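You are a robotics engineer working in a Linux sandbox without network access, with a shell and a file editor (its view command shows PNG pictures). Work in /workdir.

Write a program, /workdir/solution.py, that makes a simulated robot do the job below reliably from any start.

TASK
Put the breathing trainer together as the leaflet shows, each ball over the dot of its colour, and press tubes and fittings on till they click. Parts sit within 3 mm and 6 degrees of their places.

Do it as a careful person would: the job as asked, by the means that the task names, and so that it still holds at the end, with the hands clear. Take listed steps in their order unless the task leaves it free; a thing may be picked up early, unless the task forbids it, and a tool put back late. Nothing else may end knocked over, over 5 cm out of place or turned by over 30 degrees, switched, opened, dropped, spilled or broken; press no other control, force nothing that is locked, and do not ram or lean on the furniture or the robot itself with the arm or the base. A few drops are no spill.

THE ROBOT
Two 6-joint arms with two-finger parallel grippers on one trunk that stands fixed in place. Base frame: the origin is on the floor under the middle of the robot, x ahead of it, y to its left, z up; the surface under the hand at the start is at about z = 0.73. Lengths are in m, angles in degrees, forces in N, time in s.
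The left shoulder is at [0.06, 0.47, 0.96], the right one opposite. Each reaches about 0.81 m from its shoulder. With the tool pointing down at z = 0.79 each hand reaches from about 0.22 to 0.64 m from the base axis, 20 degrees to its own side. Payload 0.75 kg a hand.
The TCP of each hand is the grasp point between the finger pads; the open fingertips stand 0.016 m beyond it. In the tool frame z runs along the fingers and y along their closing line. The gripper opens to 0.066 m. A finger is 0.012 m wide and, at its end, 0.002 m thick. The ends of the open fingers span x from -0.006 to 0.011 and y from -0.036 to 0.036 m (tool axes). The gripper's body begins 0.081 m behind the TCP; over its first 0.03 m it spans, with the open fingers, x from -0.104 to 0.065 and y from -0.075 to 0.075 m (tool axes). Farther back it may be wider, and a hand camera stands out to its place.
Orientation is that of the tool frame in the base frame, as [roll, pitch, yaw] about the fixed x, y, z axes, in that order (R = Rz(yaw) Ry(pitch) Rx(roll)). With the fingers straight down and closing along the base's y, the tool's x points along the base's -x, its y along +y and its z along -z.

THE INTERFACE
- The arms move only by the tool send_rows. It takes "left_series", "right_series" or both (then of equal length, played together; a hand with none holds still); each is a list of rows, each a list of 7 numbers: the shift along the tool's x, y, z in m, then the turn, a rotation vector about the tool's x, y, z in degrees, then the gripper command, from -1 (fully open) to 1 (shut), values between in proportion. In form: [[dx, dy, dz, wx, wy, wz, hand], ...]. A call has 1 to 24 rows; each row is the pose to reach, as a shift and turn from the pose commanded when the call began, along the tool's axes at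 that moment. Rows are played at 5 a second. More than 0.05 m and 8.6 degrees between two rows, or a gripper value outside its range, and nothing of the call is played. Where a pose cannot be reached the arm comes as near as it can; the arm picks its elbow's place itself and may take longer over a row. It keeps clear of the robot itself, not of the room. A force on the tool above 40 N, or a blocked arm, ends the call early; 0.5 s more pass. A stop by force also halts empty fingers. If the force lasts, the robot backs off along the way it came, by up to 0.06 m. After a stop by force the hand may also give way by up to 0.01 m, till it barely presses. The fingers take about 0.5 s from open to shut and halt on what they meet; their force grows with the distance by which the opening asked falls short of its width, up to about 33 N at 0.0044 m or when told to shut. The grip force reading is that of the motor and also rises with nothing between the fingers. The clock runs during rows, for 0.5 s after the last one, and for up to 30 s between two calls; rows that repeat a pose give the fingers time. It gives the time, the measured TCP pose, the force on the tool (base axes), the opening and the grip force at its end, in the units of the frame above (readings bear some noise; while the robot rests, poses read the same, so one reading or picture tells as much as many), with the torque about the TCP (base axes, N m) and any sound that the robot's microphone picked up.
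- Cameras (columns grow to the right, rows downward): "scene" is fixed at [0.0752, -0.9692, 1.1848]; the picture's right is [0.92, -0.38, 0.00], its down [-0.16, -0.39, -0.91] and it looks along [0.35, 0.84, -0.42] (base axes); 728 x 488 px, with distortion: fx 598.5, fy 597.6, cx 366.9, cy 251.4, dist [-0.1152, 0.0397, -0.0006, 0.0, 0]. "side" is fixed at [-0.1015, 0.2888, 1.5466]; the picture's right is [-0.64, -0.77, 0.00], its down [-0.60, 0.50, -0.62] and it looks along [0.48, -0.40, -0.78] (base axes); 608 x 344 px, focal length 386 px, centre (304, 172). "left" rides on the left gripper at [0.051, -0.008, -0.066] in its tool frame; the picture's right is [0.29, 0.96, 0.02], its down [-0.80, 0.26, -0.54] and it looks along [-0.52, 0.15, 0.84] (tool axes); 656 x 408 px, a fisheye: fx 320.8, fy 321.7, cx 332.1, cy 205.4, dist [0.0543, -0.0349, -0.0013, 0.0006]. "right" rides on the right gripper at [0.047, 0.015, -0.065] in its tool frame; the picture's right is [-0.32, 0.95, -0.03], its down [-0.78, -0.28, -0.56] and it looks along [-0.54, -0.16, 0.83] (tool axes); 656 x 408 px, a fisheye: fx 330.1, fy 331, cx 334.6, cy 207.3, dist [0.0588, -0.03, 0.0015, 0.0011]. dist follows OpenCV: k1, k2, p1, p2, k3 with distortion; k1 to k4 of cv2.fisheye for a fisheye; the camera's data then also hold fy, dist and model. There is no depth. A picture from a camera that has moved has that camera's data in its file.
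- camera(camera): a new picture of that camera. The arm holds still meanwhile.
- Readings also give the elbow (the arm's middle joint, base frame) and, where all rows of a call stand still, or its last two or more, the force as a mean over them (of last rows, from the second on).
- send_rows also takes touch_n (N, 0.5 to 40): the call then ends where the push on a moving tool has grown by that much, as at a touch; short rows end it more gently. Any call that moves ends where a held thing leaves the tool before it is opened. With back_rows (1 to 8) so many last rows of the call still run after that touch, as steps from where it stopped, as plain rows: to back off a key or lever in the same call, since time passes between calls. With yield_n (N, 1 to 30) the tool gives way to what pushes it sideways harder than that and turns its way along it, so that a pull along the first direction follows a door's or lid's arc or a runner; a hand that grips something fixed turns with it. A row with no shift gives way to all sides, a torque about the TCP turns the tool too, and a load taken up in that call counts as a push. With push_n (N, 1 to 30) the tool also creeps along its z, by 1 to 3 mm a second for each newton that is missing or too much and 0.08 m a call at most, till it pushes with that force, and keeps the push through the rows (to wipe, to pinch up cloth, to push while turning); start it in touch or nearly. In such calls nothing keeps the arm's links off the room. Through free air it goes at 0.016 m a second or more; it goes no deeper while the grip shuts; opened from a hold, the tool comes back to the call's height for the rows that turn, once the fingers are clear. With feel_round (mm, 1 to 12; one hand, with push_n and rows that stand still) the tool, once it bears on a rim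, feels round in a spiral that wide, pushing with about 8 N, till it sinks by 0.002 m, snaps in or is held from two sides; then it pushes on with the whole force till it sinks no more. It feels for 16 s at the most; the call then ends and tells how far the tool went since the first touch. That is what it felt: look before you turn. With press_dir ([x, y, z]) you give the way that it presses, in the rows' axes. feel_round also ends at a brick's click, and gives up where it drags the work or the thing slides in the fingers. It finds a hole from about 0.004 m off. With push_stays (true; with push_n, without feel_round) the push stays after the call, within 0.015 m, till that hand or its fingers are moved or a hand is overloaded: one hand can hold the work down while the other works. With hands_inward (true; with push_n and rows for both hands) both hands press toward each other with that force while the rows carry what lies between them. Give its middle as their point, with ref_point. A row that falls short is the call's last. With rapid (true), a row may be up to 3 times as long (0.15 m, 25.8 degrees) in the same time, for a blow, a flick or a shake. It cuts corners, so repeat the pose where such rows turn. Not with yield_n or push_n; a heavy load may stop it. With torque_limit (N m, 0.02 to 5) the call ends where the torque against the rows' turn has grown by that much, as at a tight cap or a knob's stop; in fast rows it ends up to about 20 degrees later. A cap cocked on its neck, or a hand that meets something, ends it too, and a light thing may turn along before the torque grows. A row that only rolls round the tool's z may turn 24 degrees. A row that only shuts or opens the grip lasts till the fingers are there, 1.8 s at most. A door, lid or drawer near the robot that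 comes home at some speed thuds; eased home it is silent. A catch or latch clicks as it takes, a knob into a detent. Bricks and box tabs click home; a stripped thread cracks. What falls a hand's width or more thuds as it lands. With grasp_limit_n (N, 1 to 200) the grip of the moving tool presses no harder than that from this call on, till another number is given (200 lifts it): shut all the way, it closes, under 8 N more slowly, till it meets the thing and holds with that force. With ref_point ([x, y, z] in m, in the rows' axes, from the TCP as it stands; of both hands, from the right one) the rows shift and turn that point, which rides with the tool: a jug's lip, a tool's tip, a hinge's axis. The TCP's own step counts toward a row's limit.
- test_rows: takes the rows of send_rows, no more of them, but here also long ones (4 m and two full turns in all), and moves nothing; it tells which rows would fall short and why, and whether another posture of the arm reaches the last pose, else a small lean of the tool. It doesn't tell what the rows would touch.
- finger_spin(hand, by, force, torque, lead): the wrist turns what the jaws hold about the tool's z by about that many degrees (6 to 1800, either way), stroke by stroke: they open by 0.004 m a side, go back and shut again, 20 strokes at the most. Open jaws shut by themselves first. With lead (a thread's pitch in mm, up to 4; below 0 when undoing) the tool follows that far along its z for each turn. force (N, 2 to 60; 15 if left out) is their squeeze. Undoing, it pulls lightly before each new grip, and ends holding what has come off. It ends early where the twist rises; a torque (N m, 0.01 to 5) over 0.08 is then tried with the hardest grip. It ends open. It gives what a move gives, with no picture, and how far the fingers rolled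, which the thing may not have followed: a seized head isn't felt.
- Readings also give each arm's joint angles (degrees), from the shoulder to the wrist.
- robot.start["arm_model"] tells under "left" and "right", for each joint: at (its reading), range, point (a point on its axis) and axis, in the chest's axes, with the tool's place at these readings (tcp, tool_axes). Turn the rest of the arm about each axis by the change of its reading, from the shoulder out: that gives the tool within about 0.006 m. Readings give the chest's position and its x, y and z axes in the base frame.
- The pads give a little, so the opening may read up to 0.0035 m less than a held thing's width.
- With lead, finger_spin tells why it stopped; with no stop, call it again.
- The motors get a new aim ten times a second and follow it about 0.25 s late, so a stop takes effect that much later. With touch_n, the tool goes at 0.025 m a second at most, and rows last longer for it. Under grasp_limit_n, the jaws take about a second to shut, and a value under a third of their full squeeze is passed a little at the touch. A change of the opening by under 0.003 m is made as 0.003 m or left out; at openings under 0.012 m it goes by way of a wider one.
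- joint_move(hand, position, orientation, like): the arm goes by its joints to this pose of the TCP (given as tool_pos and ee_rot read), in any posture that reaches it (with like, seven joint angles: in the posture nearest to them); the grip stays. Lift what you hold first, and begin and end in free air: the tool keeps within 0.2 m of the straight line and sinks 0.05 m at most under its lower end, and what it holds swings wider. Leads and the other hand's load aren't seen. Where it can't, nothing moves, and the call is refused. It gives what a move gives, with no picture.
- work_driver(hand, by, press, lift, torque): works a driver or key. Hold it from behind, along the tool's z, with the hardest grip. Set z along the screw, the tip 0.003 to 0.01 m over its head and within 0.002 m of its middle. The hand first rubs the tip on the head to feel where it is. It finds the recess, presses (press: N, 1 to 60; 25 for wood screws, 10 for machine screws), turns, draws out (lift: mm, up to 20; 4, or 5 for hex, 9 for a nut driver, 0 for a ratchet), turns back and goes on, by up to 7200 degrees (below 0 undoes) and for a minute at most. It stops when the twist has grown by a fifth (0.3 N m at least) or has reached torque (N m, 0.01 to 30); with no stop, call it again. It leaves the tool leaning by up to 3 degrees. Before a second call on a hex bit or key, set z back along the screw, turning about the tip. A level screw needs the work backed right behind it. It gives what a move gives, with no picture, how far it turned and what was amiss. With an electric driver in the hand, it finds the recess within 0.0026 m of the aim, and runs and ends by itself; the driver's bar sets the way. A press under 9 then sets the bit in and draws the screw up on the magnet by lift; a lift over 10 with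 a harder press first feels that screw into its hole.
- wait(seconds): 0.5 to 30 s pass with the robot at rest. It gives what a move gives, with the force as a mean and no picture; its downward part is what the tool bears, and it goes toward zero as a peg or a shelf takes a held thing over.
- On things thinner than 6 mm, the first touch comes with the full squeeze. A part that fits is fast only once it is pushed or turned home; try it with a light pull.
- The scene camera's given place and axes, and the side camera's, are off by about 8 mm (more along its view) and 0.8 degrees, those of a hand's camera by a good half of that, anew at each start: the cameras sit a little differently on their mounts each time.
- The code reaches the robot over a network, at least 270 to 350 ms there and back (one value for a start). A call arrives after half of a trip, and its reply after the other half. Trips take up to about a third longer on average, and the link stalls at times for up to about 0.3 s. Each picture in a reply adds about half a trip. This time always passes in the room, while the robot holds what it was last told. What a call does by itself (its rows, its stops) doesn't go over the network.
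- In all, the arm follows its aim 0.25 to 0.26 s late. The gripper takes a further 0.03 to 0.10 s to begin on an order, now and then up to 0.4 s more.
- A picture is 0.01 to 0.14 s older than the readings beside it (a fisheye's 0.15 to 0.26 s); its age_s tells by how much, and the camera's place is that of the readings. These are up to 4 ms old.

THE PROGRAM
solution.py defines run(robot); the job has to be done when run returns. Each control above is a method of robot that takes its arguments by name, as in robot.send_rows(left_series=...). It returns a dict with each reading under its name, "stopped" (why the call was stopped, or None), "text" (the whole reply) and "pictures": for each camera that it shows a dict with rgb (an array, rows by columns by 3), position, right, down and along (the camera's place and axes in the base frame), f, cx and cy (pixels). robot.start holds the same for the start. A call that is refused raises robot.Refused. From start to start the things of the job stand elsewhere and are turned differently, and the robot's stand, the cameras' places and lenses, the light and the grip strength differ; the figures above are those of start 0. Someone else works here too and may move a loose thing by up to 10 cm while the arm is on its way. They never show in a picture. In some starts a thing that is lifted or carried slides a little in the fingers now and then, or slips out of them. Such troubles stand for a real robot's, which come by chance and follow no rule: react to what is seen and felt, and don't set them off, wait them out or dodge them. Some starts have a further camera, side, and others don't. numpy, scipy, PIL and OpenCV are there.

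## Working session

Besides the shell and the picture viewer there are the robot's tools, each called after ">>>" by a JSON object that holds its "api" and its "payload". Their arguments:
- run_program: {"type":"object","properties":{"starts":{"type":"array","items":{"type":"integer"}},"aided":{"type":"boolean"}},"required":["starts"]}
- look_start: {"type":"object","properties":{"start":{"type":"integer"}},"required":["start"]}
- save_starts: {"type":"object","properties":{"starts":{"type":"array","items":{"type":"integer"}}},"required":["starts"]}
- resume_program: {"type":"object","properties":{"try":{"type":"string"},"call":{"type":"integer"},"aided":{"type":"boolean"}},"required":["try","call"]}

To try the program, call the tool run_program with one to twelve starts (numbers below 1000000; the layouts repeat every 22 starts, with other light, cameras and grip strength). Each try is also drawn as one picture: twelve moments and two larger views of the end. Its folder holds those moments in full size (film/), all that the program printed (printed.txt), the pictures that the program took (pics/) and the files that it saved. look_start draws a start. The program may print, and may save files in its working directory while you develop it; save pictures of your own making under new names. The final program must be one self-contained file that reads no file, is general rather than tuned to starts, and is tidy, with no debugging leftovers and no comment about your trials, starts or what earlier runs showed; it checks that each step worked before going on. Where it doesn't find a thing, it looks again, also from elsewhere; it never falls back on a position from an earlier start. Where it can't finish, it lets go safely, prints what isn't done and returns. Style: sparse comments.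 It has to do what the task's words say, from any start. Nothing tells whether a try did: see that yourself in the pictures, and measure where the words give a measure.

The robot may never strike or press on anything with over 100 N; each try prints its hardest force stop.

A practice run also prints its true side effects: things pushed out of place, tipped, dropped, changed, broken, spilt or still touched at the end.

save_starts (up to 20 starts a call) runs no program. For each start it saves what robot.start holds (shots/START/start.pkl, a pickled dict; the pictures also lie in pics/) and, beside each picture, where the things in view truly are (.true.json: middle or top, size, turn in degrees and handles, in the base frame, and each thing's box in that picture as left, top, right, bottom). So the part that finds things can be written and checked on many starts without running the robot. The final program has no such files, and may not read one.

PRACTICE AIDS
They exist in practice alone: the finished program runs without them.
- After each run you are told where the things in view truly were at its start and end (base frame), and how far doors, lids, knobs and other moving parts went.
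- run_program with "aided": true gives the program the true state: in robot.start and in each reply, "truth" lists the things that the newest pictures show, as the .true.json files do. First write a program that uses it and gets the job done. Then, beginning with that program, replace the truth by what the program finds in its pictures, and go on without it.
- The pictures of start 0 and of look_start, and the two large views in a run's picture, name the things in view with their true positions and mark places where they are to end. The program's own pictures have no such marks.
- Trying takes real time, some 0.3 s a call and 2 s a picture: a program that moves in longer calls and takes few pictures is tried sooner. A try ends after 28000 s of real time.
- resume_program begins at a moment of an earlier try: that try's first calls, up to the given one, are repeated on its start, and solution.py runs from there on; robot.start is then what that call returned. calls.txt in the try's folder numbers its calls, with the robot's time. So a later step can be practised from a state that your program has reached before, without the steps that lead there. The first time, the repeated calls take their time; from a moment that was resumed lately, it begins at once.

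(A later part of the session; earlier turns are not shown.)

```bash
cd /workdir && cat src/e_fit.py src/f_calib.py src/g_find.py
```

```text
# ---------------------------------------------------------------- fitting shapes to edges

OPPONENTS = np.array([[1.7, 1.7, 1.7], [4.7, -4.7, 0], [2.7, 2.7, -5.4]], np.float32).T


def response(d, contrast):
    """How well a step in log colour suits an edge's contrast, from -1 to 1."""
    if contrast.ndim == 1 and contrast.any():
        return np.tanh(d @ contrast.astype(d.dtype))
    plain = np.sqrt(np.square(d @ OPPONENTS) @ np.ones(3, d.dtype)) - 0.15
    return np.tanh(plain if contrast.ndim == 1 else np.where(contrast.any(-1), (d * contrast).sum(-1), plain))


def outline(view, shape, T):
    """The shape's edges in the camera's frame, with the step that moves each by one pixel."""
    A = inv(view.T) @ T
    P, m, contrast = shape.edges(inv(A)[:3, 3])
    X = apply(A, P)
    return P, X, m @ A[:3, :3].T * norm(X, axis=1, keepdims=True) / view.f[0], contrast


def measure(view, X, step, contrast, reach):
    """Offset in pixels and strength of the best edge near each point, and which points are in sight."""
    s = np.arange(-reach - 2, reach + 2.01, 0.5)
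    uv = view.project(X[:, None] + s[:, None] * step[:, None])
    colour, clear = sample(view.blurred(0.8), uv), sample(view.clear, uv, cv2.INTER_NEAREST)
    slope = norm(colour[:, 2:] - colour[:, :-2], axis=2)[:, 2:-2]
    a, b, c = slope[:, :-2], slope[:, 1:-1], slope[:, 2:]
    s, clear = s[4:-4], clear[:, 4:-4]
    strength = response(np.log((colour[:, :-8] + 8) / (colour[:, 8:] + 8)), contrast[:, None]) * (b >= c) * (b > a) * clear
    i = np.arange(len(X)), (strength * np.exp(-0.5 * (s / reach) ** 2)).argmax(1)
    offset = s[i[1]] + 0.25 * (a - c)[i] / np.minimum((a - 2 * b + c)[i], -1e-6)
    return offset, np.where(strength[i] > 0.2, strength[i], 0), clear[:, len(s) // 2] > 0


def doubt(T, spread):
    """Covariance of a small move about the origin that is made of shifts and turns along the axes of T."""
    R = T[:3, :3]
    modes = np.block([[R, np.cross(T[:3, 3], R.T).T], [0 * R, R]]) * spread
    return modes @ modes.T


class Bundle:
    """Small moves about a pivot that lay shapes on their edges.

    Each term is (view, shape, pose, signs); the signs say how each move shifts that shape against that view.
    """

    def __init__(self, terms, pivot, doubts, reaches, start=0.0):
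        stiffness = inv(block_diag(*doubts))
        self.pivot, self.x = pivot, np.zeros(len(stiffness)) + start
        for reach in reaches:
            rows = [self.rows(*term, reach) for term in terms]
            J, r, w, _ = map(np.concatenate, zip(*rows))
            step = 0 * self.x
            for width in (reach / 2, reach / 3, reach / 4):
                weight = 0.5 * w / (1 + ((r - J @ step) / width) ** 2)
                self.information = J.T @ (weight[:, None] * J)
                step = np.linalg.solve(self.information + stiffness, J.T @ (weight * r) - stiffness @ self.x)
            self.x = self.x + step
        self.tally = np.array([(w @ np.exp(-0.5 * ((r - J @ step) / 0.8) ** 2), seen.sum()) for J, r, w, seen in rows])
        self.support, self.seen = self.tally.sum(0)
        self.score = self.support / (self.seen + 10)

    def move(self, signs):
        return shift(self.pivot) @ from_twist(np.dot(signs, self.x.reshape(-1, 6))) @ shift(-self.pivot)

    def rows(self, view, shape, T, signs, reach):
        T = self.move(signs) @ T
        P, X, step, contrast = outline(view, shape, T)
        offset, strength, seen = measure(view, X, step, contrast, reach)
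        n = step @ view.T[:3, :3].T / ((step ** 2).sum(1, keepdims=True) + 1e-18)
        return np.kron(signs, np.c_[n, np.cross(apply(T, P) - self.pivot, n)]), offset, strength * seen, seen


class Fit(Bundle):
    """One pose refined against edges; `spread` is the prior on shifts and turns along the working frame's axes."""

    def __init__(self, views, shape, T, spread, reaches=(6, 4, 3, 2, 2), prior=None):
        prior = T if prior is None else prior
        pivot = shape.middle(prior)
        start = to_twist(shift(-pivot) @ T @ inv(prior) @ shift(pivot))
        super().__init__([(v, shape, prior, [1]) for v in views], pivot, [doubt(np.eye(4), spread)], reaches, start)
        self.T = self.move([1]) @ prior


def rate(views, shape, T, moves, blur=2.0):
    """Edge response of the shape at each of the poses moves @ T."""
    total, count = 0, 10
    for view in views:
        _, X, step, contrast = outline(view, shape, T)
        keep = slice(None, None, len(X) // 150 + 1)
        A = inv(view.T) @ moves @ view.T
        inside, outside = (view.project(apply(A, X[keep] + k * blur * step[keep])) for k in (-1, 1))
        clear = sample(view.clear, inside, cv2.INTER_NEAREST) * sample(view.clear, outside, cv2.INTER_NEAREST)
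        image = np.log(view.blurred(0.6 * blur) + 8)
        total = total + (response(sample(image, inside) - sample(image, outside), contrast[keep]) * clear).sum(1)
        count = count + clear.sum(1)
    return total / (0.5 * count + 0.5 * np.max(count))


def nudges(pivot, *ranges):
    """All combinations of shifts and turns about a pivot; each range is (limit, step), or None."""
    grids = [np.arange(-r[0], r[0] * 1.001, r[1]) if r else [0.0] for r in ranges]
    x = np.stack(np.meshgrid(*grids), -1).reshape(-1, 6)
    return shift(pivot) @ frame(Rotation.from_rotvec(x[:, 3:]).as_matrix(), x[:, :3]) @ shift(-pivot)


def scan(views, shape, rest, area, yaws, count, level=None, cell=2 * MM):
    """Best places for a shape that lies as `rest` does, from the views laid flat at the height of its edges."""
    P, m, contrast = shape.edges(apply(inv(rest), shape.middle(rest) + [1e-3, 2e-3, 0.4]))
    P, m = apply(rest, P), m @ rest[:3, :3].T
    level = np.median(P[:, 2]) if level is None else level
    keep = np.nonzero(np.abs(P[:, 2] - level) < 14 * MM)[0]
    keep = keep[::len(keep) // 120 + 1]
    P, angle, (kinds, kind) = P[keep], np.arctan2(m[keep, 1], m[keep, 0]), np.unique(contrast[keep], axis=0, return_inverse=True)
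    pad = int(norm(P[:, :2], axis=1).max() / cell) + 2
    xs, ys = (np.arange(low - pad * cell, high + pad * cell, cell) for low, high in area)
    grid = np.stack(np.broadcast_arrays(xs[:, None], ys, level), -1)
    total, weight = np.zeros((len(kinds), 16, len(xs), len(ys)), np.float32), 0
    for view in views:
        uv = view.pixels(grid)
        down = unit(view.T[:3, 3] - grid)[..., 2]
        clear = cv2.erode(sample(view.clear, uv, cv2.INTER_NEAREST), np.ones((3, 3))) * np.clip(3 * down - 1.6, 0, 1)
        if not clear.any():
            continue
        flat = cv2.GaussianBlur(np.log(sample(view.blurred(0.8), uv) + 8), (0, 0), 0.6)
        dx, dy = np.gradient(-2.4 * flat, axis=(0, 1))
        for k in range(8):
            d = dx * float(np.cos(k * np.pi / 8)) + dy * float(np.sin(k * np.pi / 8))
            for i, contrast in enumerate(kinds):
                r = response(d, contrast) * clear.astype(np.float32)
                total[i, k] += r
                total[i, k + 8] += -r if contrast.any() else r
        weight = weight + clear
    total /= weight + 0.3
    nx, ny = len(xs) - 2 * pad, len(ys) - 2 * pad
    score = np.zeros((len(yaws), nx, ny), np.float32)
    for layer, yaw in zip(score, yaws):
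        at = np.round(apply(turn(2, yaw), P)[:, :2] / cell).astype(int) + pad
        for i, k, (x, y) in zip(kind, np.round((angle + yaw) / (np.pi / 8)).astype(int) % 16, at):
            layer += total[i, k, x:x + nx, y:y + ny]
    peak = (score == maximum_filter(score, (5, 9, 9), mode="wrap")) & (score > 0.05 * len(P))
    return [shift(xs[i + pad], ys[j + pad], 0) @ turn(2, yaws[k]) @ rest
            for k, i, j in np.argwhere(peak)[np.argsort(-score[peak])[:count]]]

# ---------------------------------------------------------------- calibration

class Fingers(Shape):
    """The three straight edges of each fingertip's silhouette, with the fingers open."""
    CORNERS = np.array([[11.4, 15.5, -32.3], [5, 0.55, 0.8], [-4.8, 0, -0.7], [-21.5, 4.6, -47.3]])

    def __init__(self, gap):
        self.gap, self.height = gap, 0

    def lines(self, eye):
        for side in (1, -1):
            Q = (self.CORNERS + [0, self.gap / 2 / MM, 0]) * [1, side, 1]
            for a, b, n, margin in zip(Q, Q[1:], (14, 6, 16), (0.07, 0.25, 0.07)):
                P = a + (b - a) * np.linspace(margin, 1 - margin, n)[:, None]
                yield P, unit(b - a), P - Q.mean(0), -BRIGHT / 4

    def edges(self, eye):
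        P, m, contrast, _ = self.raw_edges(eye / MM)
        return P * MM, m, contrast


def find_eye(arm, views):
    """Places the camera against the fingertips, from the brightest of several pictures at each pixel."""
    view = views[0].riding()
    view.rgb, view.maps = np.max([v.rgb for v in views], 0), {}
    shape = Fingers(view.gap)
    moves = nudges(np.zeros(3), *[(12 * MM, 2 * MM)] * 3, None, None, None)
    T = moves[rate([view], shape, np.eye(4), moves, blur=5.0).argmax()]
    fit = Fit([view], shape, T, [6 * MM] * 3 + [0.4 * DEG] * 3, (8, 6, 4, 3, 2, 2), prior=np.eye(4))
    if fit.score > 0.3:
        arm.eye = inv(fit.T) @ arm.eye
    return fit


ARM_SPREAD = np.r_[np.array([0.5, 0.7, 0.7, 1.5, 1.5, 1.5]) * DEG, np.array([1e-3, 0.04, 0.1, 0.3, 0.3, 1e-3]) * DEG,
                   [2 * MM] * 3, [0.2 * DEG] * 3, [2 * MM] * 3, [0.3 * DEG] * 3]


def adjust(arms, sightings, epochs):
    """Joint errors, table height and size that make the base stand still within each epoch."""
    _, first, epochs = np.unique(epochs, return_index=True, return_inverse=True)
    seen = np.array([s.seen for s in sightings])
    places = [s.view.T @ s.seen for s in sightings]
    x0 = np.r_[np.zeros(24 * len(arms)), 0.73, 0.965,
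               np.ravel([(*places[i][:2, 3], yaw_of(places[i])) for i in first])]
    q = np.array([s.view.q for s in sightings])
    owner = np.array([arms.index(s.view.arm) for s in sightings])
    weights = np.array([s.weights for s in sightings])
    n = 24 * len(arms)

    def errors(x):
        cameras = np.zeros_like(seen)
        for k, arm in enumerate(arms):
            arm.calibrate(x[24 * k:24 * k + 24] * ARM_SPREAD)
            cameras[owner == k] = arm.pose(q[owner == k]) @ arm.eye
        spots = x[n + 2:].reshape(-1, 3)[epochs]
        expected = inv(cameras) @ shift(np.c_[spots[:, :2], np.full(len(spots), x[n])]) @ turn(2, spots[:, 2])
        miss = np.c_[expected[:, :3, 3] / x[n + 1] - seen[:, :3, 3], to_twist(expected @ inv(seen))[:, 3:]]
        return np.einsum("nij,nj->ni", weights, miss)

    def residuals(x):
        e = errors(x)
        size = (e ** 2).sum(1, keepdims=True) + 1e-9
        return np.r_[(e * np.sqrt(25 * np.log1p(size / 25) / size)).ravel(), x[:n], (x[n] - 0.73) / 0.01, (x[n + 1] - 0.965) / 0.04]

    solution = least_squares(residuals, x0, x_scale="jac", max_nfev=25)
    return 2 * solution.cost, solution.x, norm(errors(solution.x), axis=1)


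def calibrate(arms, sightings):
    """Calibrates the arms, allowing for the base having been pushed between two pictures; gives the table's height."""
    epochs = np.array([s.epoch for s in sightings])
    best = adjust(arms, sightings, epochs)
    if (best[2] > 6).sum() > 1 or best[2][-1] > 6:
        jumps = norm(np.diff([(s.view.T @ s.seen)[:2, 3] for s in sightings], axis=0), axis=1) * (np.diff(epochs) == 0)
        for k in np.argsort(-jumps)[:4]:
            split = epochs + (np.arange(len(epochs)) > k)
            trial = adjust(arms, sightings, split)
            if trial[0] + 30 < best[0]:
                best = (trial[0] + 30, *trial[1:])
                for s, epoch in zip(sightings, split):
                    s.epoch = epoch
    x = best[1]
    for k, arm in enumerate(arms):
        arm.calibrate(x[24 * k:24 * k + 24] * ARM_SPREAD)
    table, Shape.scale = x[24 * len(arms):][:2]
    return table, shift(*x[-3:-1], table) @ turn(2, x[-1])


class Sighting:
    """The base at unit size in one camera's frame, and how far to trust that."""

    def __init__(self, view, fit):
        self.view, self.T, self.epoch = view, fit.T, 0
        self.seen = inv(view.T) @ fit.T
        self.seen[:3, 3] /= Shape.scale
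        lever = np.eye(6)
        lever[:3, 3:] = np.cross(np.eye(3), fit.T[:3, 3] - BASE.middle(fit.T)).T
        A = np.kron(np.eye(2), view.T[:3, :3].T) @ lever
        spread = A @ inv(fit.information + np.eye(6)) @ A.T + np.diag(np.square([0.5 * MM] * 3 + [0.12 * DEG] * 3))
        self.weights = np.linalg.cholesky(inv(spread)).T


def sight_base(view, table):
    """The bare base's fit in one view, or None."""
    starts = scan([view], BASE, shift(0, 0, table), ((0.22, 0.66), (-0.36, 0.2)), np.arange(0, 360, 5) * DEG, 2,
                  table + BASE.size(PLATE), 3 * MM)
    fits = [Fit([view], BASE, T, [20 * MM] * 3 + [5 * DEG] * 3, (9, 6, 4, 3, 2, 2)) for T in starts]
    return max((f for f in fits if f.score > 0.5 and f.support > 70), key=lambda f: f.support, default=None)


def base_sightings(views, table):
    return [Sighting(view, fit) for view, fit in ((view, sight_base(view, table)) for view in views) if fit]


# ---------------------------------------------------------------- finding the loose parts

BOARD = 5.5 * MM
RESTING = [15 * MM, 15 * MM, 2.5 * MM, 6 * DEG, 6 * DEG, 15 * DEG]
STILL = np.eye(4)[None]


def solid(things):
    return [thing for thing in things if thing[0] is not TUBE]


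def lying(shape, z):
    """The ways in which a part rests on its side along x."""
    tilts = {TUBE: [(90, 0)], NECK: [(90, 0)], MOUTHPIECE: [(97, 90), (85, 0)]}.get(shape, [])
    rests = [turn(1, tilt * DEG) @ turn(2, roll * DEG) for tilt, roll in tilts]
    return [shift(*-shape.middle(T)[:2], z - apply(T, shape.size(shape.corners))[:, 2].min()) @ T for T in rests]


def guesses(views, shape, levels, area):
    """Ranked rough poses of the shape, for each way in which it may rest on each level."""
    half, full, ways = np.arange(0, 180, 6) * DEG, np.arange(0, 360, 10) * DEG, []
    for z in levels:
        ways.append(scan(views, shape, shift(0, 0, z), area, half if shape in (HEAD, MOUTHPIECE) else [0.0], 20,
                         z + shape.size(shape.height) if shape in (SEAT, TUBE, MOUTHPIECE) else None))
        for rest in lying(shape, z):
            ways.append(scan(views, shape, rest, area, half if shape is TUBE else full, 20))
            if shape is TUBE:
                ways.append(scan(views, TUBE_CORE, rest, area, half, 20, cell=3 * MM))
    return [(rank, T) for rank, poses in enumerate(itertools.zip_longest(*ways)) for T in poses if T is not None]


def best_views(views, shape, T, count=4):
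    def merit(view):
        eye = view.T[:3, 3] - shape.middle(T)
        return view.shows(apply(T, shape.size(shape.corners[::3]))).mean() ** 2 * unit(eye)[2] / norm(eye)
    ranked = sorted(((merit(v), k) for k, v in enumerate(views)), reverse=True)
    return [views[k] for m, k in ranked[:count] if m > 0.25 * ranked[0][0]]


def inside(shape, T):
    return shape.middle(T) + 4 * MM * np.r_[np.eye(3), -np.eye(3)]


def colour_at(views, P):
    """The median log colour at some points."""
    seen = np.concatenate([sample(v.blurred(0.8), v.pixels(P))[v.shows(P)] for v in views])
    return np.log(np.median(seen, 0) + 5) if len(seen) else np.zeros(3)


def colour_name(colour):
    r, g, b = colour
    if r - g > 0.6 and r - b > 0.5:
        return "red"
    if min(r, g) - b > 0.6 and abs(r - g) < 0.45:
        return "yellow"
    return "green" if g - r > 0.35 and g - b > 0.1 else None


def colour_order(views, spots):
    """The names of the three colours as they show at three spots."""
    colours = [colour_at(views, p + 2.5 * MM * np.r_[np.eye(3), -np.eye(3)] * [1, 1, 0]) for p in spots]
    return max(itertools.permutations(COLOURS), key=lambda names: sum(unit(COLOURS[n]) @ c for n, c in zip(names, colours)))


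def tube_score(views, T):
    """High only where both flanks, the end bands and the tint all show."""
    support, seen = np.zeros(3), np.array([15, 15, 50.0])
    for view in views:
        P, X, step, contrast = outline(view, TUBE, T)
        offset, strength, clear = measure(view, X, step, contrast, 2)
        kind = np.where(contrast.any(1), P[:, :2] @ P[0, :2] > 0, 2)
        support += np.bincount(kind, strength * np.exp(-0.5 * (offset / 0.8) ** 2), 3)
        seen += np.bincount(kind, clear, 3)
    flank, other_flank, bands = support / seen
    return (1.2 + 0.3 * abs(T[2, 2])) * np.cbrt(min(flank, other_flank) * bands * rate(views, TUBE_CORE, T, STILL, 3.5)[0])


def likelihood(views, shape, fit):
    """The score of a fit seen from above, where the white fittings are brighter than what they lie on."""
    if shape in (FILTER, MOUTHPIECE):
        return Fit(views, Shape(shape.pieces, WHITE, shape.marks, shape.bands, shape.inner), fit.T, RESTING, (3, 2)).score
    return tube_score(views, fit.T) if shape is TUBE else fit.score


def refine(views, shape, T, spread=RESTING, reaches=(7, 5, 3, 2, 2), tilts=()):
    """The best fit from starts near T; a ball has to have its colour, too."""
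    starts = [T]
    if shape is TUBE and abs(T[2, 2]) < 0.5:
        starts = T @ nudges(np.zeros(3), None, None, (8 * MM, 4 * MM), None, None, None)
    elif shape is TUBE:
        starts = T @ nudges(np.zeros(3), (4 * MM, 4 * MM), (4 * MM, 4 * MM), None, None, None, None)
    elif shape in (SEAT, FILTER):
        about = shift(shape.size(0.7 * shape.height * EZ)) @ turn(2, np.arange(0, 360, 60) * DEG)
        starts += [S for tilt in tilts for S in T @ about @ turn(0, tilt) @ inv(about)]
    fits = [Fit(views, shape, start, spread, reaches) for start in starts]
    fit = max(fits, key=lambda f: f.score - 0.2 * angle_between(f.T[:3, 2], T[:3, 2]))
    if isinstance(shape, Ball):
        fit.score *= BALLS.get(colour_name(colour_at(views, inside(shape, fit.T)))) is shape
    return fit


def legibility(views, T):
    """How well the lettering on the head reads if the head lies at T."""
    ink = np.zeros((32, 272), np.float32)
    for word, first, last in LETTERING:
        glyphs = cv2.putText(np.zeros((80, 400), np.uint8), word, (10, 60), cv2.FONT_HERSHEY_SIMPLEX, 2, 255, 8)
        x, y, w, h = cv2.boundingRect(glyphs)
        ink[6:26, 136 + 2 * first:136 + 2 * last] = cv2.resize(glyphs[y:y + h, x:x + w], (2 * (last - first), 20))
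    top = np.stack(np.broadcast_arrays(np.arange(-72, 72, 0.5), np.arange(11, -11, -0.5)[:, None], HEAD.height), -1)
    top = apply(T, HEAD.size(top))

    def detail(image):
        return cv2.GaussianBlur(image, (0, 0), 1.5) - cv2.GaussianBlur(image, (0, 0), 10, sigmaY=1.5)

    seen = [detail(sample(v.blurred(0.3)[..., 0], v.pixels(top))) * cv2.erode(np.float32(v.shows(top)), np.ones((5, 31)))
            for v in views]
    return sum(cv2.matchTemplate(image, detail(ink), cv2.TM_CCORR_NORMED).max() for image in seen)


def overlap(a, b):
    (shape, T), (other, pose) = a, b
    spine = apply(T, shape.size(np.outer(np.linspace(0.15, 0.85, 8) * shape.height, EZ)))
    return other.distance(apply(inv(pose), spine)).min() < 4 * MM


def candidates(views, shape, count, poses, taken):
    """Scored fits from ranked rough poses, going on past the first few until so many are sure."""
    sure = []
    for rank, T in poses:
        if rank >= count + 3 and len(sure) >= count:
            break
        near = [] if any(overlap((shape, T), other) for other in taken + sure * (rank > 2)) else best_views(views, shape, T)
        if near:
            fit = refine(near, shape, T, tilts=[17 * DEG])
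            score = likelihood(near, shape, fit) * (1 if len(near) > 1 else 0.75)
            if score > 0.44 and not any(overlap((shape, fit.T), other) for other in sure):
                sure.append((shape, fit.T))
            yield score, shape, fit.T, near


def find_parts(views, wanted, table, area, taken, known):
    """Poses for as many of the wanted shapes as show, each in a place of its own; the clear ones come last.

    Known parts of other shapes are kept unless a wanted one fits better in their place.
    """
    found, wanted, others = [], list(wanted), [thing for thing in known if thing[0] not in wanted]
    for clear in (False, True):
        fits, kept = [fit for shape, T in others for fit in candidates(views, shape, 1, [(0, T)], [])], []
        for shape in dict.fromkeys(s for s in wanted if (s is TUBE) == clear):
            poses = [(0, T) for s, T in known if s is shape] + guesses(views, shape, [table, table + BOARD], area)
            fits += candidates(views, shape, wanted.count(shape), poses, taken + found)
        for score, shape, T, near in sorted(fits, key=lambda f: -f[0]):
            if score < 0.37 or any(overlap((shape, T), other) for other in taken + found + kept):
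                continue
            if shape in wanted:
                if shape is HEAD and legibility(near, T) < legibility(near, T @ turn(2, np.pi)):
                    T = T @ turn(2, np.pi)
                wanted.remove(shape)
                found.append((shape, T))
            elif any(s is shape for s, _ in others):
                kept.append((shape, T))
        views = [v.without(solid(found)) for v in views]
    return found + [thing for thing in others if not any(overlap(thing, other) for other in found)]


def find_fixtures(views, table):
    """The two boards and the leaflet."""
    found = []
    for shape, area in zip(BOARDS, (((0.28, 0.58), (-0.1, 0.34)), ((0.28, 0.6), (-0.54, -0.12)))):
        plate = Shape(shape.pieces[:1], shape.contrast)
        starts = scan(views, plate, shift(0, 0, table), area, np.arange(-36, 37, 2) * DEG, 3, cell=3 * MM)
        fits = [Fit(views, plate, T, [10 * MM, 10 * MM, MM, 0.2 * DEG, 0.2 * DEG, 3 * DEG], (5, 3, 2)) for T in starts]
        found += [(shape, f.T) for f in sorted(fits, key=lambda f: -f.score)[:1] if f.score > 0.3]
    T = shift(0.61, -0.13, table) @ turn(2, -np.pi / 2) @ turn(0, 60 * DEG) @ shift(0, 0.1485, 0)
    moves = nudges(T[:3, 3], (0.13, 0.01), (0.225, 0.0125), None, None, None, (16 * DEG, 4 * DEG))
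    T = moves[rate(views, LEAFLET, T, moves, 6.0).argmax()] @ T
    fit = Fit(views, LEAFLET, T, [20 * MM, 20 * MM, 3 * MM, 0.3 * DEG, DEG, 4 * DEG], (9, 6, 4, 3))
    return found + [(LEAFLET, fit.T) if fit.score > 0.35 else UNSEEN[1]]
```

```bash
cd /workdir && cat src/h_plan.py src/i_bench.py src/j_scout.py
```

```text
# ---------------------------------------------------------------- planning

STAND = Shape([Piece(740, 835, 400, 900, corner=0, at=(-208, 0))], ANY, scale=1.0), np.eye(4)
UNSEEN = [(Shape([Piece(0, 855, 900, corner=0)], ANY, scale=1.0), np.eye(4)),
          (Shape([Piece(-50, 0, 170, 900, corner=0)], ANY, scale=1.0), shift(0.58, 0, 0.87) @ turn(1, -60 * DEG))]
OTHER_HAND = Shape([Piece(-85, 0, 34, 68, corner=0, top=(8, 38)), Piece(-155, -70, 95, 80, corner=30, at=(-24, 0)),
                    Piece(-260, -150, 42)], ANY, scale=1.0)
FOREARM = Shape([Piece(0, 300, 45)], ANY, scale=1.0)
PALM = np.array([*[(x, y, -101, 22) for x in (-17, 9) for y in (-60, -30, 0, 30, 60)],
                 *[(x, y, z, r) for x, z, r in ((51, -85, 18), (-90, -122, 23), (-98, -138, 23)) for y in (-10, 10)],
                 (35, 0, -105, 20), (-58, 0, -128, 26), *[(-4, 0, -z, 35) for z in (135, 175, 215, 245)]]) * MM
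SIGHT = np.array([0, -0.27, 1])
LIFTS = np.array([0, 12, 35, 70]) * MM


def soft(x, hard, easy):
    """A cost that is zero from `easy` up, one at `hard`, and endless below."""
    return np.where(x >= hard, np.clip((easy - x) / (easy - hard), 0, 1) ** 2, np.inf)


def strain(q):
    """Cost of a posture near a joint limit, a stretched elbow or a straight wrist."""
    limits = soft(np.minimum(q - JOINT_LOW, JOINT_HIGH - q), 4 * DEG, 16 * DEG).sum(-1)
    wrist = np.abs(q[..., 4])
    return (limits + soft(q[..., 2], 36 * DEG, 62 * DEG) + soft(wrist, 10 * DEG, 30 * DEG)
            + soft(-wrist, -102 * DEG, -92 * DEG) + soft(-np.abs(q[..., 3]), -np.pi, -0.5))


def hand_spheres(gap):
    fingers = []
    for depth in (0, 6, 13, 21, 30, 40, 52, 62, 72, 85):
        x0, x1, *ys = (np.interp(depth, list(FINGER), column) for column in np.transpose(list(FINGER.values())))
        fingers += [(x * MM, side * (gap / 2 + y * MM), -depth * MM, 0)
                    for x in np.linspace(x0, x1, 2 + int((x1 - x0) / 14)) for y in ys for side in (1, -1)]
    return np.r_[fingers, PALM]


def part_spheres(shape, T):
    P = [(p.low + (p.high - p.low) * u)[::2] for p in shape.pieces for u in np.linspace(0, 1, 2 + int(np.ptp(p.z) / 20))]
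    sole = shape.pieces[0]
    P = np.concatenate(P + [sole.low[::2] * [1, u, 1] for u in np.arange(0, 0.9, 14 / sole.half[0, 1])])
    return np.c_[apply(T, shape.size(P)), np.zeros(len(P))]


class Space:
    """The table and the things that a hand has to keep off."""

    def __init__(self, table, things):
        self.table, self.things = table, [STAND, *things]

    def clearance(self, T, spheres, far=40 * MM):
        P = apply(T.reshape(-1, 4, 4), spheres[:, :3])
        r = np.broadcast_to(spheres[:, 3], P.shape[:2])
        d = np.minimum(P[..., 2] - r - self.table, far)
        for shape, pose in self.things:
            box = apply(pose, shape.size(shape.corners))
            low, high = box.min(0) - far, box.max(0) + far
            near = P[..., 2] - r < high[2]
            for k in (0, 1):
                near &= (P[..., k] + r > low[k]) & (P[..., k] - r < high[k])
            d[near] = np.minimum(d[near], shape.distance(apply(inv(pose), P[near])) - r[near])
        return d.min(1).reshape(T.shape[:-2])

    def descent(self, arm, T, spheres, lifts=LIFTS):
        """Cost of coming straight down to each pose, and the posture at the bottom."""
        path = shift(np.outer(lifts, EZ))[:, None] @ T.reshape(-1, 4, 4)
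        Q = arm.postures(path)
        cost = strain(Q).max(0) + soft(-np.abs(np.diff(Q, axis=0)).max((0, -1)), -40 * DEG, -20 * DEG)
        q, cost = Q[0, np.arange(len(cost)), cost.argmin(1)], cost.min(1)
        for lifted in path:
            ok = np.isfinite(cost)
            cost[ok] += soft(self.clearance(lifted[ok], spheres, 10 * MM), 0, 7 * MM) * 1.5
        return cost.reshape(T.shape[:-2]), q.reshape(*T.shape[:-2], 6)

    def hidden(self, eyes, point):
        """From 0 to 1, how nearly something stands between each eye and the point."""
        rays = point + unit(eyes - point)[:, None] * np.arange(0.03, 0.2, 0.012)[:, None]
        return np.clip(1 - self.clearance(shift(rays), np.zeros((1, 4))).min(1) / (10 * MM), 0, 1)

    def viewpoint(self, arm, point, distances, dislike):
        """A posture that has the point in the clear part of the hand's picture, or None; `dislike` rates camera places."""
        round_, lean, far = (a.ravel() for a in np.meshgrid(np.arange(0, 360, 20) * DEG, np.arange(3, 65, 10) * DEG, distances))
        eyes = shift(point) @ turn(2, round_) @ turn(1, np.pi + lean) @ shift(np.outer(far, -EZ))
        sight = along(arm.eye[:3, 3], arm.eye[:3, :3] @ SIGHT, EX)
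        T = eyes[:, None] @ turn(2, np.arange(0, 360, 20) * DEG) @ inv(sight)
        Q = arm.postures(T)
        cost = strain(Q) + np.nan_to_num(0.1 * np.abs(Q - arm.q).sum(-1) + 0.3 * np.abs(Q[..., 5]))
        cost += dislike(eyes[:, :3, 3])[:, None, None]
        ok = np.isfinite(cost).any(-1)
        cost[ok] += soft(self.clearance(T[ok], hand_spheres(WIDEST)), 20 * MM, 35 * MM)[:, None]
        for _ in range(4):
            best = np.unravel_index(cost.argmin(), cost.shape)
            if np.isfinite(cost[best]) and self.route(arm, Q[best]):
                return Q[best]
            cost[np.abs(Q - Q[best])[..., :3].max(-1) < 20 * DEG] = np.inf
        return None

    def passable(self, arm, route, spheres):
        path = np.concatenate([np.linspace(a, b, int(np.abs(b - a).max() / (2 * DEG)) + 2) for a, b in zip(route, route[1:])])
        T = arm.pose(path)
        room = self.clearance(T, spheres)
        gone = np.r_[0, np.cumsum(norm(np.diff(T[:, :3, 3], axis=0), axis=1))]
        wanted = np.minimum(room[0] + 0.15 * gone, room[-1] + 0.15 * (gone[-1] - gone))
        return (room > np.minimum(wanted - 4 * MM, 22 * MM)).all()

    def route(self, arm, goal):
        """Postures to pass through on the way to the goal, or None."""
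        spheres = np.r_[hand_spheres(arm.gap), part_spheres(*arm.held)] if arm.held else hand_spheres(arm.gap)
        start, up = arm.q, -np.eye(6)[1] * DEG
        options = [[]]
        for a in (6, 12, 20, 30):
            options += [[(start + goal) / 2 + 1.5 * a * up], [goal + a * up], [start + a * up]]
            options += [[start + a * up, goal + b * up] for b in (6, 12, 20, 30)]
        options += [[q + u * (arm.rest - q) for q in (start, goal)] for u in (0.25, 0.5, 0.9)]
        dice = np.random.default_rng(0)
        for _ in range(150):
            options.append([q + dice.normal(size=6) * [5, 8, 10, 15, 15, 15] * DEG + 15 * up for q in (start, goal)])
        for vias in options:
            if all(np.isfinite(strain(q)) for q in vias) and self.passable(arm, [start, *vias, goal], spheres):
                return [*vias, goal]
        return None


def grips(shape, upright):
    """Hand poses on a part, by height and tilt along the first axis and by turn along the second, and a cost for each row."""
    hold = HOLDS[shape]
    tilts = np.arange(-50, 51, 10) if upright else np.r_[np.arange(-110, -29, 10), np.arange(30, 111, 10)]
    rank, tilt = (a.ravel() for a in np.meshgrid(range(len(hold.heights)), tilts * DEG))
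    G = shift(shape.size(np.outer(np.take(hold.heights, rank), EZ))) @ turn(1, np.pi + tilt) @ shift(0, 0, hold.depth * MM)
    spins = {HEAD: [0, 180], MOUTHPIECE: [0, 90, 180, 270]}.get(shape, range(0, 360, 15))
    return shift(shape.size([*hold.at, 0])) @ turn(2, np.array(spins) * DEG) @ G[:, None], 0.37 * tilt ** 2 + 0.2 * rank ** 2


def likenesses(shape):
    """The turns of a part that leave it looking the same."""
    if shape in (HEAD, BASE):
        return np.eye(4)[None]
    spins = turn(2, np.arange(0, 360, 180 if shape is MOUTHPIECE else 15) * DEG)
    if isinstance(shape, Ball):
        middle = shift(shape.middle(np.eye(4)))
        return (middle @ spins[:, None] @ turn(1, np.arange(-60, 61, 15) * DEG) @ inv(middle)).reshape(-1, 4, 4)
    return spins


# ---------------------------------------------------------------- moving and looking

class Bench:
    """The two arms and what is known to stand on the table; things are pairs of a shape and a pose."""

    def __init__(self, robot):
        self.robot = robot
        self.arms = [Arm(robot, side) for side in ("left", "right")]
        self.table, self.base = 0.73, None
        self.fixtures, self.loose, self.fitted = list(UNSEEN), [], []
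        self.shunned, self.handled, self.settled = [], False, 0
        self.dice = np.random.default_rng(0)

    def trainer(self, base=None):
        base = self.base if base is None else base
        if base is None or any(arm.held and arm.held[0] is BASE for arm in self.arms):
            return []
        return [(BASE, base), *[(shape, base @ home) for shape, home in self.fitted]]

    def on_table(self, T):
        return shift(*T[:2, 3], self.table) @ turn(2, yaw_of(T))

    def clicks(self):
        return sum(arm.clicks for arm in self.arms)

    def other(self, arm):
        return self.arms[arm is self.arms[0]]

    def space(self, arm=None, but=None):
        """What this arm has to keep off; with no arm given, what is on the table."""
        things = self.fixtures + self.loose + self.trainer()
        if arm:
            other = self.other(arm)
            things += [(OTHER_HAND, other.pose()), (FOREARM, other.root @ chain(other.q)[0])]
            things += [(other.held[0], other.pose() @ other.held[1])] if other.held else []
        return Space(self.table, [t for t in things if t[1] is not but])

    def swing(self, arm, q, halvings=3):
        try:
            arm.swing(q)
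        except self.robot.Refused:
            if halvings:
                self.swing(arm, (arm.q + q) / 2, halvings - 1)
                self.swing(arm, q, halvings - 1)
            else:
                arm.glide(arm.pose(q))
        if arm.stopped:
            raise Trouble("a move was stopped")

    def travel(self, arm, goal):
        if not np.isfinite(goal).all():
            raise Trouble("out of reach")
        route = self.space(arm).route(arm, goal)
        if not route:
            raise Trouble("no free way for the hand")
        for q in route:
            self.swing(arm, q)

    @staticmethod
    def parked(arm):
        return np.abs(arm.q - arm.rest).max() < 4 * DEG

    def park(self, arm):
        if not self.parked(arm):
            self.travel(arm, arm.rest)

    def picture(self, arm):
        arm.note(self.robot.wait(seconds=0.5))
        arm.check_grip()
        return View(self.robot.camera(camera=arm.side)["pictures"][arm.side], arm)

    def look(self, arm, sights):
        """Pictures of (point, distance, direction) sights, one by one, as far as the arm can get them."""
        self.park(self.other(arm))
        for point, distance, way in sights:
            q = self.space(arm).viewpoint(arm, point, distance, lambda eyes: 3 * angle_between(point - eyes, np.array(way)))
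            if q is not None:
                self.travel(arm, q)
                arm.open(WIDEST)
                yield self.picture(arm)

    def look_round(self, arm, point, distance, leans):
        """Pictures of a point, leaning by so much along and across the arm's reach."""
        return self.look(arm, [(point, distance, arm.outward(point, *lean) - EZ) for lean in leans])


# ---------------------------------------------------------------- finding and measuring

SURVEY = {"left": [(0.28, 0.30), (0.40, 0.32), (0.56, 0.30), (0.60, 0.14), (0.42, 0.15), (0.28, 0.14), (0.27, -0.02),
                   (0.40, -0.02), (0.54, -0.03)],
          "right": [(0.26, -0.45), (0.38, -0.47), (0.51, -0.44), (0.52, -0.28), (0.39, -0.31), (0.25, -0.31), (0.27, -0.16),
                    (0.39, -0.15), (0.51, -0.12)]}
AREAS = {"left": ((0.19, 0.75), (-0.3, 0.5)), "right": ((0.19, 0.68), (-0.62, 0.1))}
TABLE = (0.19, 0.8), (-0.62, 0.56)
STOCK = {"left": [SEAT] * 3 + [TUBE] * 3 + list(BALLS.values()), "right": [HEAD, FILTER, NECK, MOUTHPIECE]}
STANDING = [3 * MM, 3 * MM, 1.5 * MM, 0.3 * DEG, 0.3 * DEG, 2 * DEG]
GRIPPED = [1.5 * MM, 0.4 * MM, 1.5 * MM, 0.8 * DEG, 3 * DEG, 0.8 * DEG]


def facing(view, thing, others):
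    """The view without the solid things that stand in front of this one."""
    def distance(shape, T):
        return np.inf if shape is BASE else norm(shape.middle(T) - view.T[:3, 3])
    return view.without([other for other in solid(others) if distance(*other) < distance(*thing)])


def grip_doubt(hand, shape, held):
    """How a part may have moved in the fingers, its roll about its own axis included."""
    roll = doubt(hand @ held, [0] * 5 + [4 * DEG * (shape is MOUTHPIECE)])
    return doubt(hand @ shift(0, 0, -HOLDS[shape].depth * MM), GRIPPED) + roll


def levelled(shape, T):
    """The pose set upright if it nearly is."""
    if angle_between(T[:3, 2], EZ) > (2 if shape is HEAD else 7) * DEG:
        return T
    return along(shape.middle(T), EZ, T[:3, 0]) @ shift(-shape.middle(np.eye(4)))


class Scout(Bench):
    def overview(self, arm, scatter):
        spots = SURVEY[arm.side] + self.dice.normal(size=2) * scatter
        return list(self.look(arm, [(np.r_[at, self.table], 0.34, (0.1, 0, -1)) for at in spots]))

    def survey(self, scatter):
        """Calibrates both arms on the base and finds everything; gives the colours of the dots."""
        views = []
        for arm in self.arms:
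            views += [self.picture(arm)] + self.overview(arm, scatter)
            find_eye(arm, [v for v in views if v.arm is arm])
        for view in views:
            view.place()
        sightings = base_sightings(views, self.table)
        if not sightings:
            raise Trouble("the base is not in sight")
        for arm in reversed(self.arms):
            point = raised(sightings[-1].T, 30 * MM)[:3, 3]
            close = list(self.look_round(arm, point, 0.25, ((0, 0), (0.7, 0), (0.4, 0.6), (0.4, -0.6))))
            views += close
            sightings += base_sightings(close, self.table)
        dots = [colour_order([s.view], apply(s.T, BASE.size(np.c_[DOTS, [PLATE] * 3]))) for s in sightings]
        self.table, self.base = calibrate(self.arms, sightings)
        for view in views:
            view.place()
        self.fixtures = find_fixtures([v.without(self.trainer()) for v in views], self.table)
        for arm in reversed(self.arms):
            missing = self.take_stock([v for v in views if v.arm is arm], STOCK[arm.side], AREAS[arm.side])
            for _ in range(2):
                missing = missing and self.take_stock(self.overview(arm, 0.03), missing, AREAS[arm.side])
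        return max(dots, key=dots.count)

    def unfitted(self, shape):
        return sum(stock.count(shape) for stock in STOCK.values()) - sum(s is shape for s, _ in self.fitted)

    def take_stock(self, views, shapes, area):
        """Finds the loose parts of these shapes anew; gives the shapes of which some do not show."""
        wanted = [shape for shape in dict.fromkeys(shapes) for _ in range(self.unfitted(shape))]
        screens = [STAND, *[t for t in self.fixtures if t[0] is LEAFLET], *solid(self.trainer())]
        self.loose = find_parts([v.without(screens) for v in views], wanted, self.table, area, self.trainer(), self.loose)
        mark_('stock', loose=self.loose)
        return [shape for shape in shapes if sum(s is shape for s, _ in self.loose) < self.unfitted(shape)]

    def assembly(self):
        return Assembly([(BASE, np.eye(4)), *self.fitted], [SEAT, *BALLS.values()])

    def sight_trainer(self, view, T):
        """The trainer's fit near T, or None."""
        shape = self.assembly()
        moves = nudges(BASE.middle(T), (12 * MM, 3 * MM), (12 * MM, 3 * MM), None, None, None, (6 * DEG, 2 * DEG))
        fit = max((Fit([view], shape, S, STANDING, (7, 4, 3, 2, 2), prior=self.on_table(S))
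                   for S in (T, moves[rate([view], shape, T, moves, 4.0).argmax()] @ T)), key=lambda f: f.score)
        mark_('base', shape=BASE, T0=T, T=fit.T, score=fit.score, seen=fit.seen, arm=view.arm, fitted=self.fitted)
        return fit if fit.score > 0.38 and fit.support > 30 else None

    def find_base(self, arm):
        levels = [PLATE] + [134] * (not self.unfitted(HEAD))
        for view in self.look_round(arm, raised(self.base, 50 * MM)[:3, 3], 0.3, ((0.2, 0), (0.6, 0.5), (0.6, -0.5))):
            area = np.add.outer(self.base[:2, 3], [-0.14, 0.14])
            starts = [T for z in levels for T in scan([view], self.assembly(), shift(0, 0, self.table), area,
                                                      np.arange(0, 360, 5) * DEG, 3, self.table + BASE.size(z), 3 * MM)]
            fits = [fit for fit in (self.sight_trainer(view, T) for T in [self.base, *starts]) if fit and fit.support > 60]
            if any(fit.score > 0.47 for fit in fits):
                self.base = max(fits, key=lambda f: f.score).T
                return
        raise Trouble("the base is not in sight")

    def sight_part(self, view, shape, T):
        """The pose of a resting part near T."""
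        if view.shows(apply(T, shape.size(shape.corners))).mean() < 0.35:
            return T
        long_ = shape in (BASE, HEAD) or abs(T[2, 2]) < 0.7
        moves = nudges(shape.middle(T), (10 * MM, 2 * MM), (10 * MM, 2 * MM), None, None, None, long_ and (6 * DEG, 3 * DEG))
        fits = [refine([view], shape, S, [5 * MM, 5 * MM, 1.5 * MM, 2 * DEG, 2 * DEG, 10 * DEG])
                for S in (T, moves[rate([view], shape, T, moves, 3.0).argmax()] @ T)]
        fit = fits[int(fits[1].score > fits[0].score + 0.03)]
        mark_('sight', shape=shape, T0=T, T=fit.T, score=fit.score, seen=fit.seen, arm=view.arm)
        if fit.score < (0.2 if shape is SEAT else 0.27):
            raise Trouble("the part is no longer there")
        return levelled(shape, fit.T)

    def sight_held(self, arm, view):
        """Updates how the part lies in the fingers; earlier pictures of this grip count unless it has slid."""
        shape, held = arm.held
        view, pivot = view.riding(), -HOLDS[shape].depth * MM * EZ

        def settled(views, T):
            doubts = [2 * grip_doubt(shift(-pivot), shape, T)]
            bundle = Bundle([(v, shape, T, [1]) for v in views], pivot, doubts, (9, 6, 4, 3, 2, 2))
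            return bundle.score, bundle.move([1]) @ T

        def best(views, starts):
            return max((settled(views, T) for T in starts), key=lambda fit: fit[0] - 3 * norm((fit[1] - held)[:3, 3]))

        kept = settled([view], held)[0]
        slides = nudges(pivot, (12 * MM, 2 * MM), None, (12 * MM, 2 * MM), None, (24 * DEG, 3 * DEG), None)
        twists = nudges(pivot, None, None, None, (5 * DEG, 5 * DEG), None, (5 * DEG, 5 * DEG)) if kept < 0.3 else STILL
        rolls = turn(2, np.array([-45, 45, 90] if shape is MOUTHPIECE else []) * DEG)
        rivals = [S @ T for T in [*twists @ held, *held @ rolls] for S in slides[np.argsort(-rate([view], shape, T, slides, 4.0))[:9:4]]]
        lengthwise = shift(np.outer([0, -1, 1, -2, 2], 3.6 * MM * EZ))
        score, rival = best([view], best([view], rivals)[1] @ lengthwise)
        arm.looks = [view] if score > 1.2 * kept + 0.06 else [*arm.looks[-2:], view]
        if len(arm.looks) > 1 or score > kept + 0.04:
            rival = best(arm.looks, [*held @ lengthwise, rival])[1]
        else:
            rival = held
        score, T = settled([view], rival)
        mark_('held', shape=shape, T0=held, T=T, score=score, seen=round(kept, 2), arm=arm)
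        if score > 0.22:
            arm.held = shape, T

    def post_observer(self, arm, joint, views):
        """Brings the free hand's camera to where it adds most to these views of a joint."""
        other, aim = self.other(arm), 0.6 * joint + 0.4 * raised(self.base, 20 * MM)[:3, 3]
        space = self.space(other)
        space.things.append((OTHER_HAND, shift(joint - (arm.pose() @ arm.held[1])[:3, 3] - 15 * MM * EZ) @ arm.pose()))

        def across(eyes):
            rays = unit(eyes - joint)
            return np.eye(3) - rays[..., None] * rays[..., None, :]

        def dislike(eyes):
            spread = inv(sum(across(v.T[:3, 3]) for v in views) + across(eyes) + 0.15 * np.eye(3))
            labels = np.mean([space.hidden(eyes, p) for p in apply(self.base, BASE.size(np.c_[DOTS, [PLATE] * 3]))], 0)
            stale = sum(angle_between(eyes - joint, v.T[:3, 3] - joint) < 30 * DEG for v in views)
            return spread[:, 0, 0] + spread[:, 1, 1] + 2.5 * space.hidden(eyes, joint) + labels + stale + 15 * norm(eyes - aim, axis=1)

        q = space.viewpoint(other, aim, (0.21, 0.25, 0.3), dislike)
        if q is not None:
            self.travel(other, q)
            other.open(WIDEST)

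    def observe(self, arm, joint, thing, views, count):
        """Views from the free hand, each placed by the base, until there are so many in all."""
        other, tried, good = self.other(arm), list(views), []
        hand = [apply(arm.pose(), P) for P in (*finger_hulls(arm.gap), PALM[:10, :3] * [1.8, 1.3, 0.9])]
        while len(views + good) < count and len(tried) < count + 1:
            if len(tried) > len(views) or self.parked(other):
                self.post_observer(arm, joint, tried)
            view = self.picture(other).cover(*hand)
            fit = self.sight_trainer(view.without(solid([thing])), self.base)
            tried.append(view)
            if fit:
                view.T = self.base @ inv(fit.T) @ view.T
                good.append(view)
        return good

    def align(self, arm, joint, count):
        """Measures the held part against the trainer, from so many directions; the joint is given on the base."""
        own = self.picture(arm)
        self.sight_held(arm, own)
        shape, pose = thing = arm.held[0], arm.pose() @ arm.held[1]
        fit = self.sight_trainer(own.without(solid([thing])), self.base)
        self.base = fit.T if fit else self.base
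        useful = fit and own.shows(apply(pose, shape.size(shape.pieces[0].low))).mean() > 0.15
        others = self.observe(arm, apply(self.base, joint), thing, [own] if useful else [], count)
        if not fit and not others:
            raise Trouble("the base is no longer there")
        pivot, terms = pose[:3, 3], []
        grip, hand, *cameras = np.eye(2 + len(others))
        for view, camera in zip([own, *others], [-hand, *cameras]):
            terms.append((facing(view, thing, self.trainer()), *thing, camera + grip + hand))
            if fit or view is not own:
                terms.append((view.without(solid([thing])), self.assembly(), self.base, camera))
        start = np.zeros(6 * len(grip))
        if not fit:
            moves = nudges(pivot, (10 * MM, MM), (10 * MM, MM), (2 * MM, 2 * MM), None, None, None)
            start[6:9] = moves[rate([facing(v, thing, self.trainer()) for v in others], shape, pose, moves, 2.5).argmax(), :3, 3]
        doubts = [grip_doubt(shift(-pivot) @ arm.pose(), *arm.held), *[doubt(np.eye(4), STANDING)] * (len(grip) - 1)]
        bundle = Bundle(terms, pivot, doubts, (6, 4, 3, 2, 2), start)
        mark_('joint', shape=shape, T0=pose, T=bundle.move(grip + hand) @ pose, arm=arm, base=self.base, fitted=self.fitted, x=bundle.x, after=bundle.move(-hand) @ self.base, tally=[t for t, term in zip(bundle.tally, terms) if term[2] is pose], cams=[(v.arm.side, v.index, inv(bundle.move(c)) @ v.T) for v, c in zip([own, *others], [-hand, *cameras])])
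        arm.held = shape, inv(arm.pose()) @ bundle.move(grip) @ pose
        self.base = bundle.move(-hand) @ self.base

    def shows_home(self, view, shape, home):
        """Whether a view shows the part in its place."""
        base = self.sight_trainer(view.without(solid([(shape, self.base @ home)])), self.base)
        if not base:
            return False
        T = base.T @ home
        view = facing(view, (shape, T), self.trainer(base.T))
        if isinstance(shape, Ball):
            mark_('home', shape=shape, T0=T, T=T, score=0, seen=colour_at([view], inside(shape, T)), arm=view.arm)
            return BALLS.get(colour_name(colour_at([view], inside(shape, T)))) is shape
        fit = Fit([view], shape, raised(T, 2 * MM), [MM, MM, 2 * MM, DEG, DEG, DEG], (5, 3, 2, 2))
        score = tube_score([view], fit.T) if shape is TUBE else fit.score
        mark_('home', shape=shape, T0=T, T=fit.T, score=score, seen=fit.seen, arm=view.arm)
        return score > 0.3 and norm((fit.T - T)[:3, 3] * [1, 1, 0.5]) < 3.5 * MM

    def at_home(self, arm, shape, home):
        """Whether the part is in its place, as seen from where the hands are or else from round about."""
        point = shape.middle(self.base @ home)
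        views = itertools.chain((self.picture(a) for a in self.arms if not self.parked(a)),
                                self.look_round(arm, point, 0.2, ((0.7, 0), (0.5, 0.6), (0.5, -0.6))))
        return any(self.shows_home(view, shape, home) for view in views)
```

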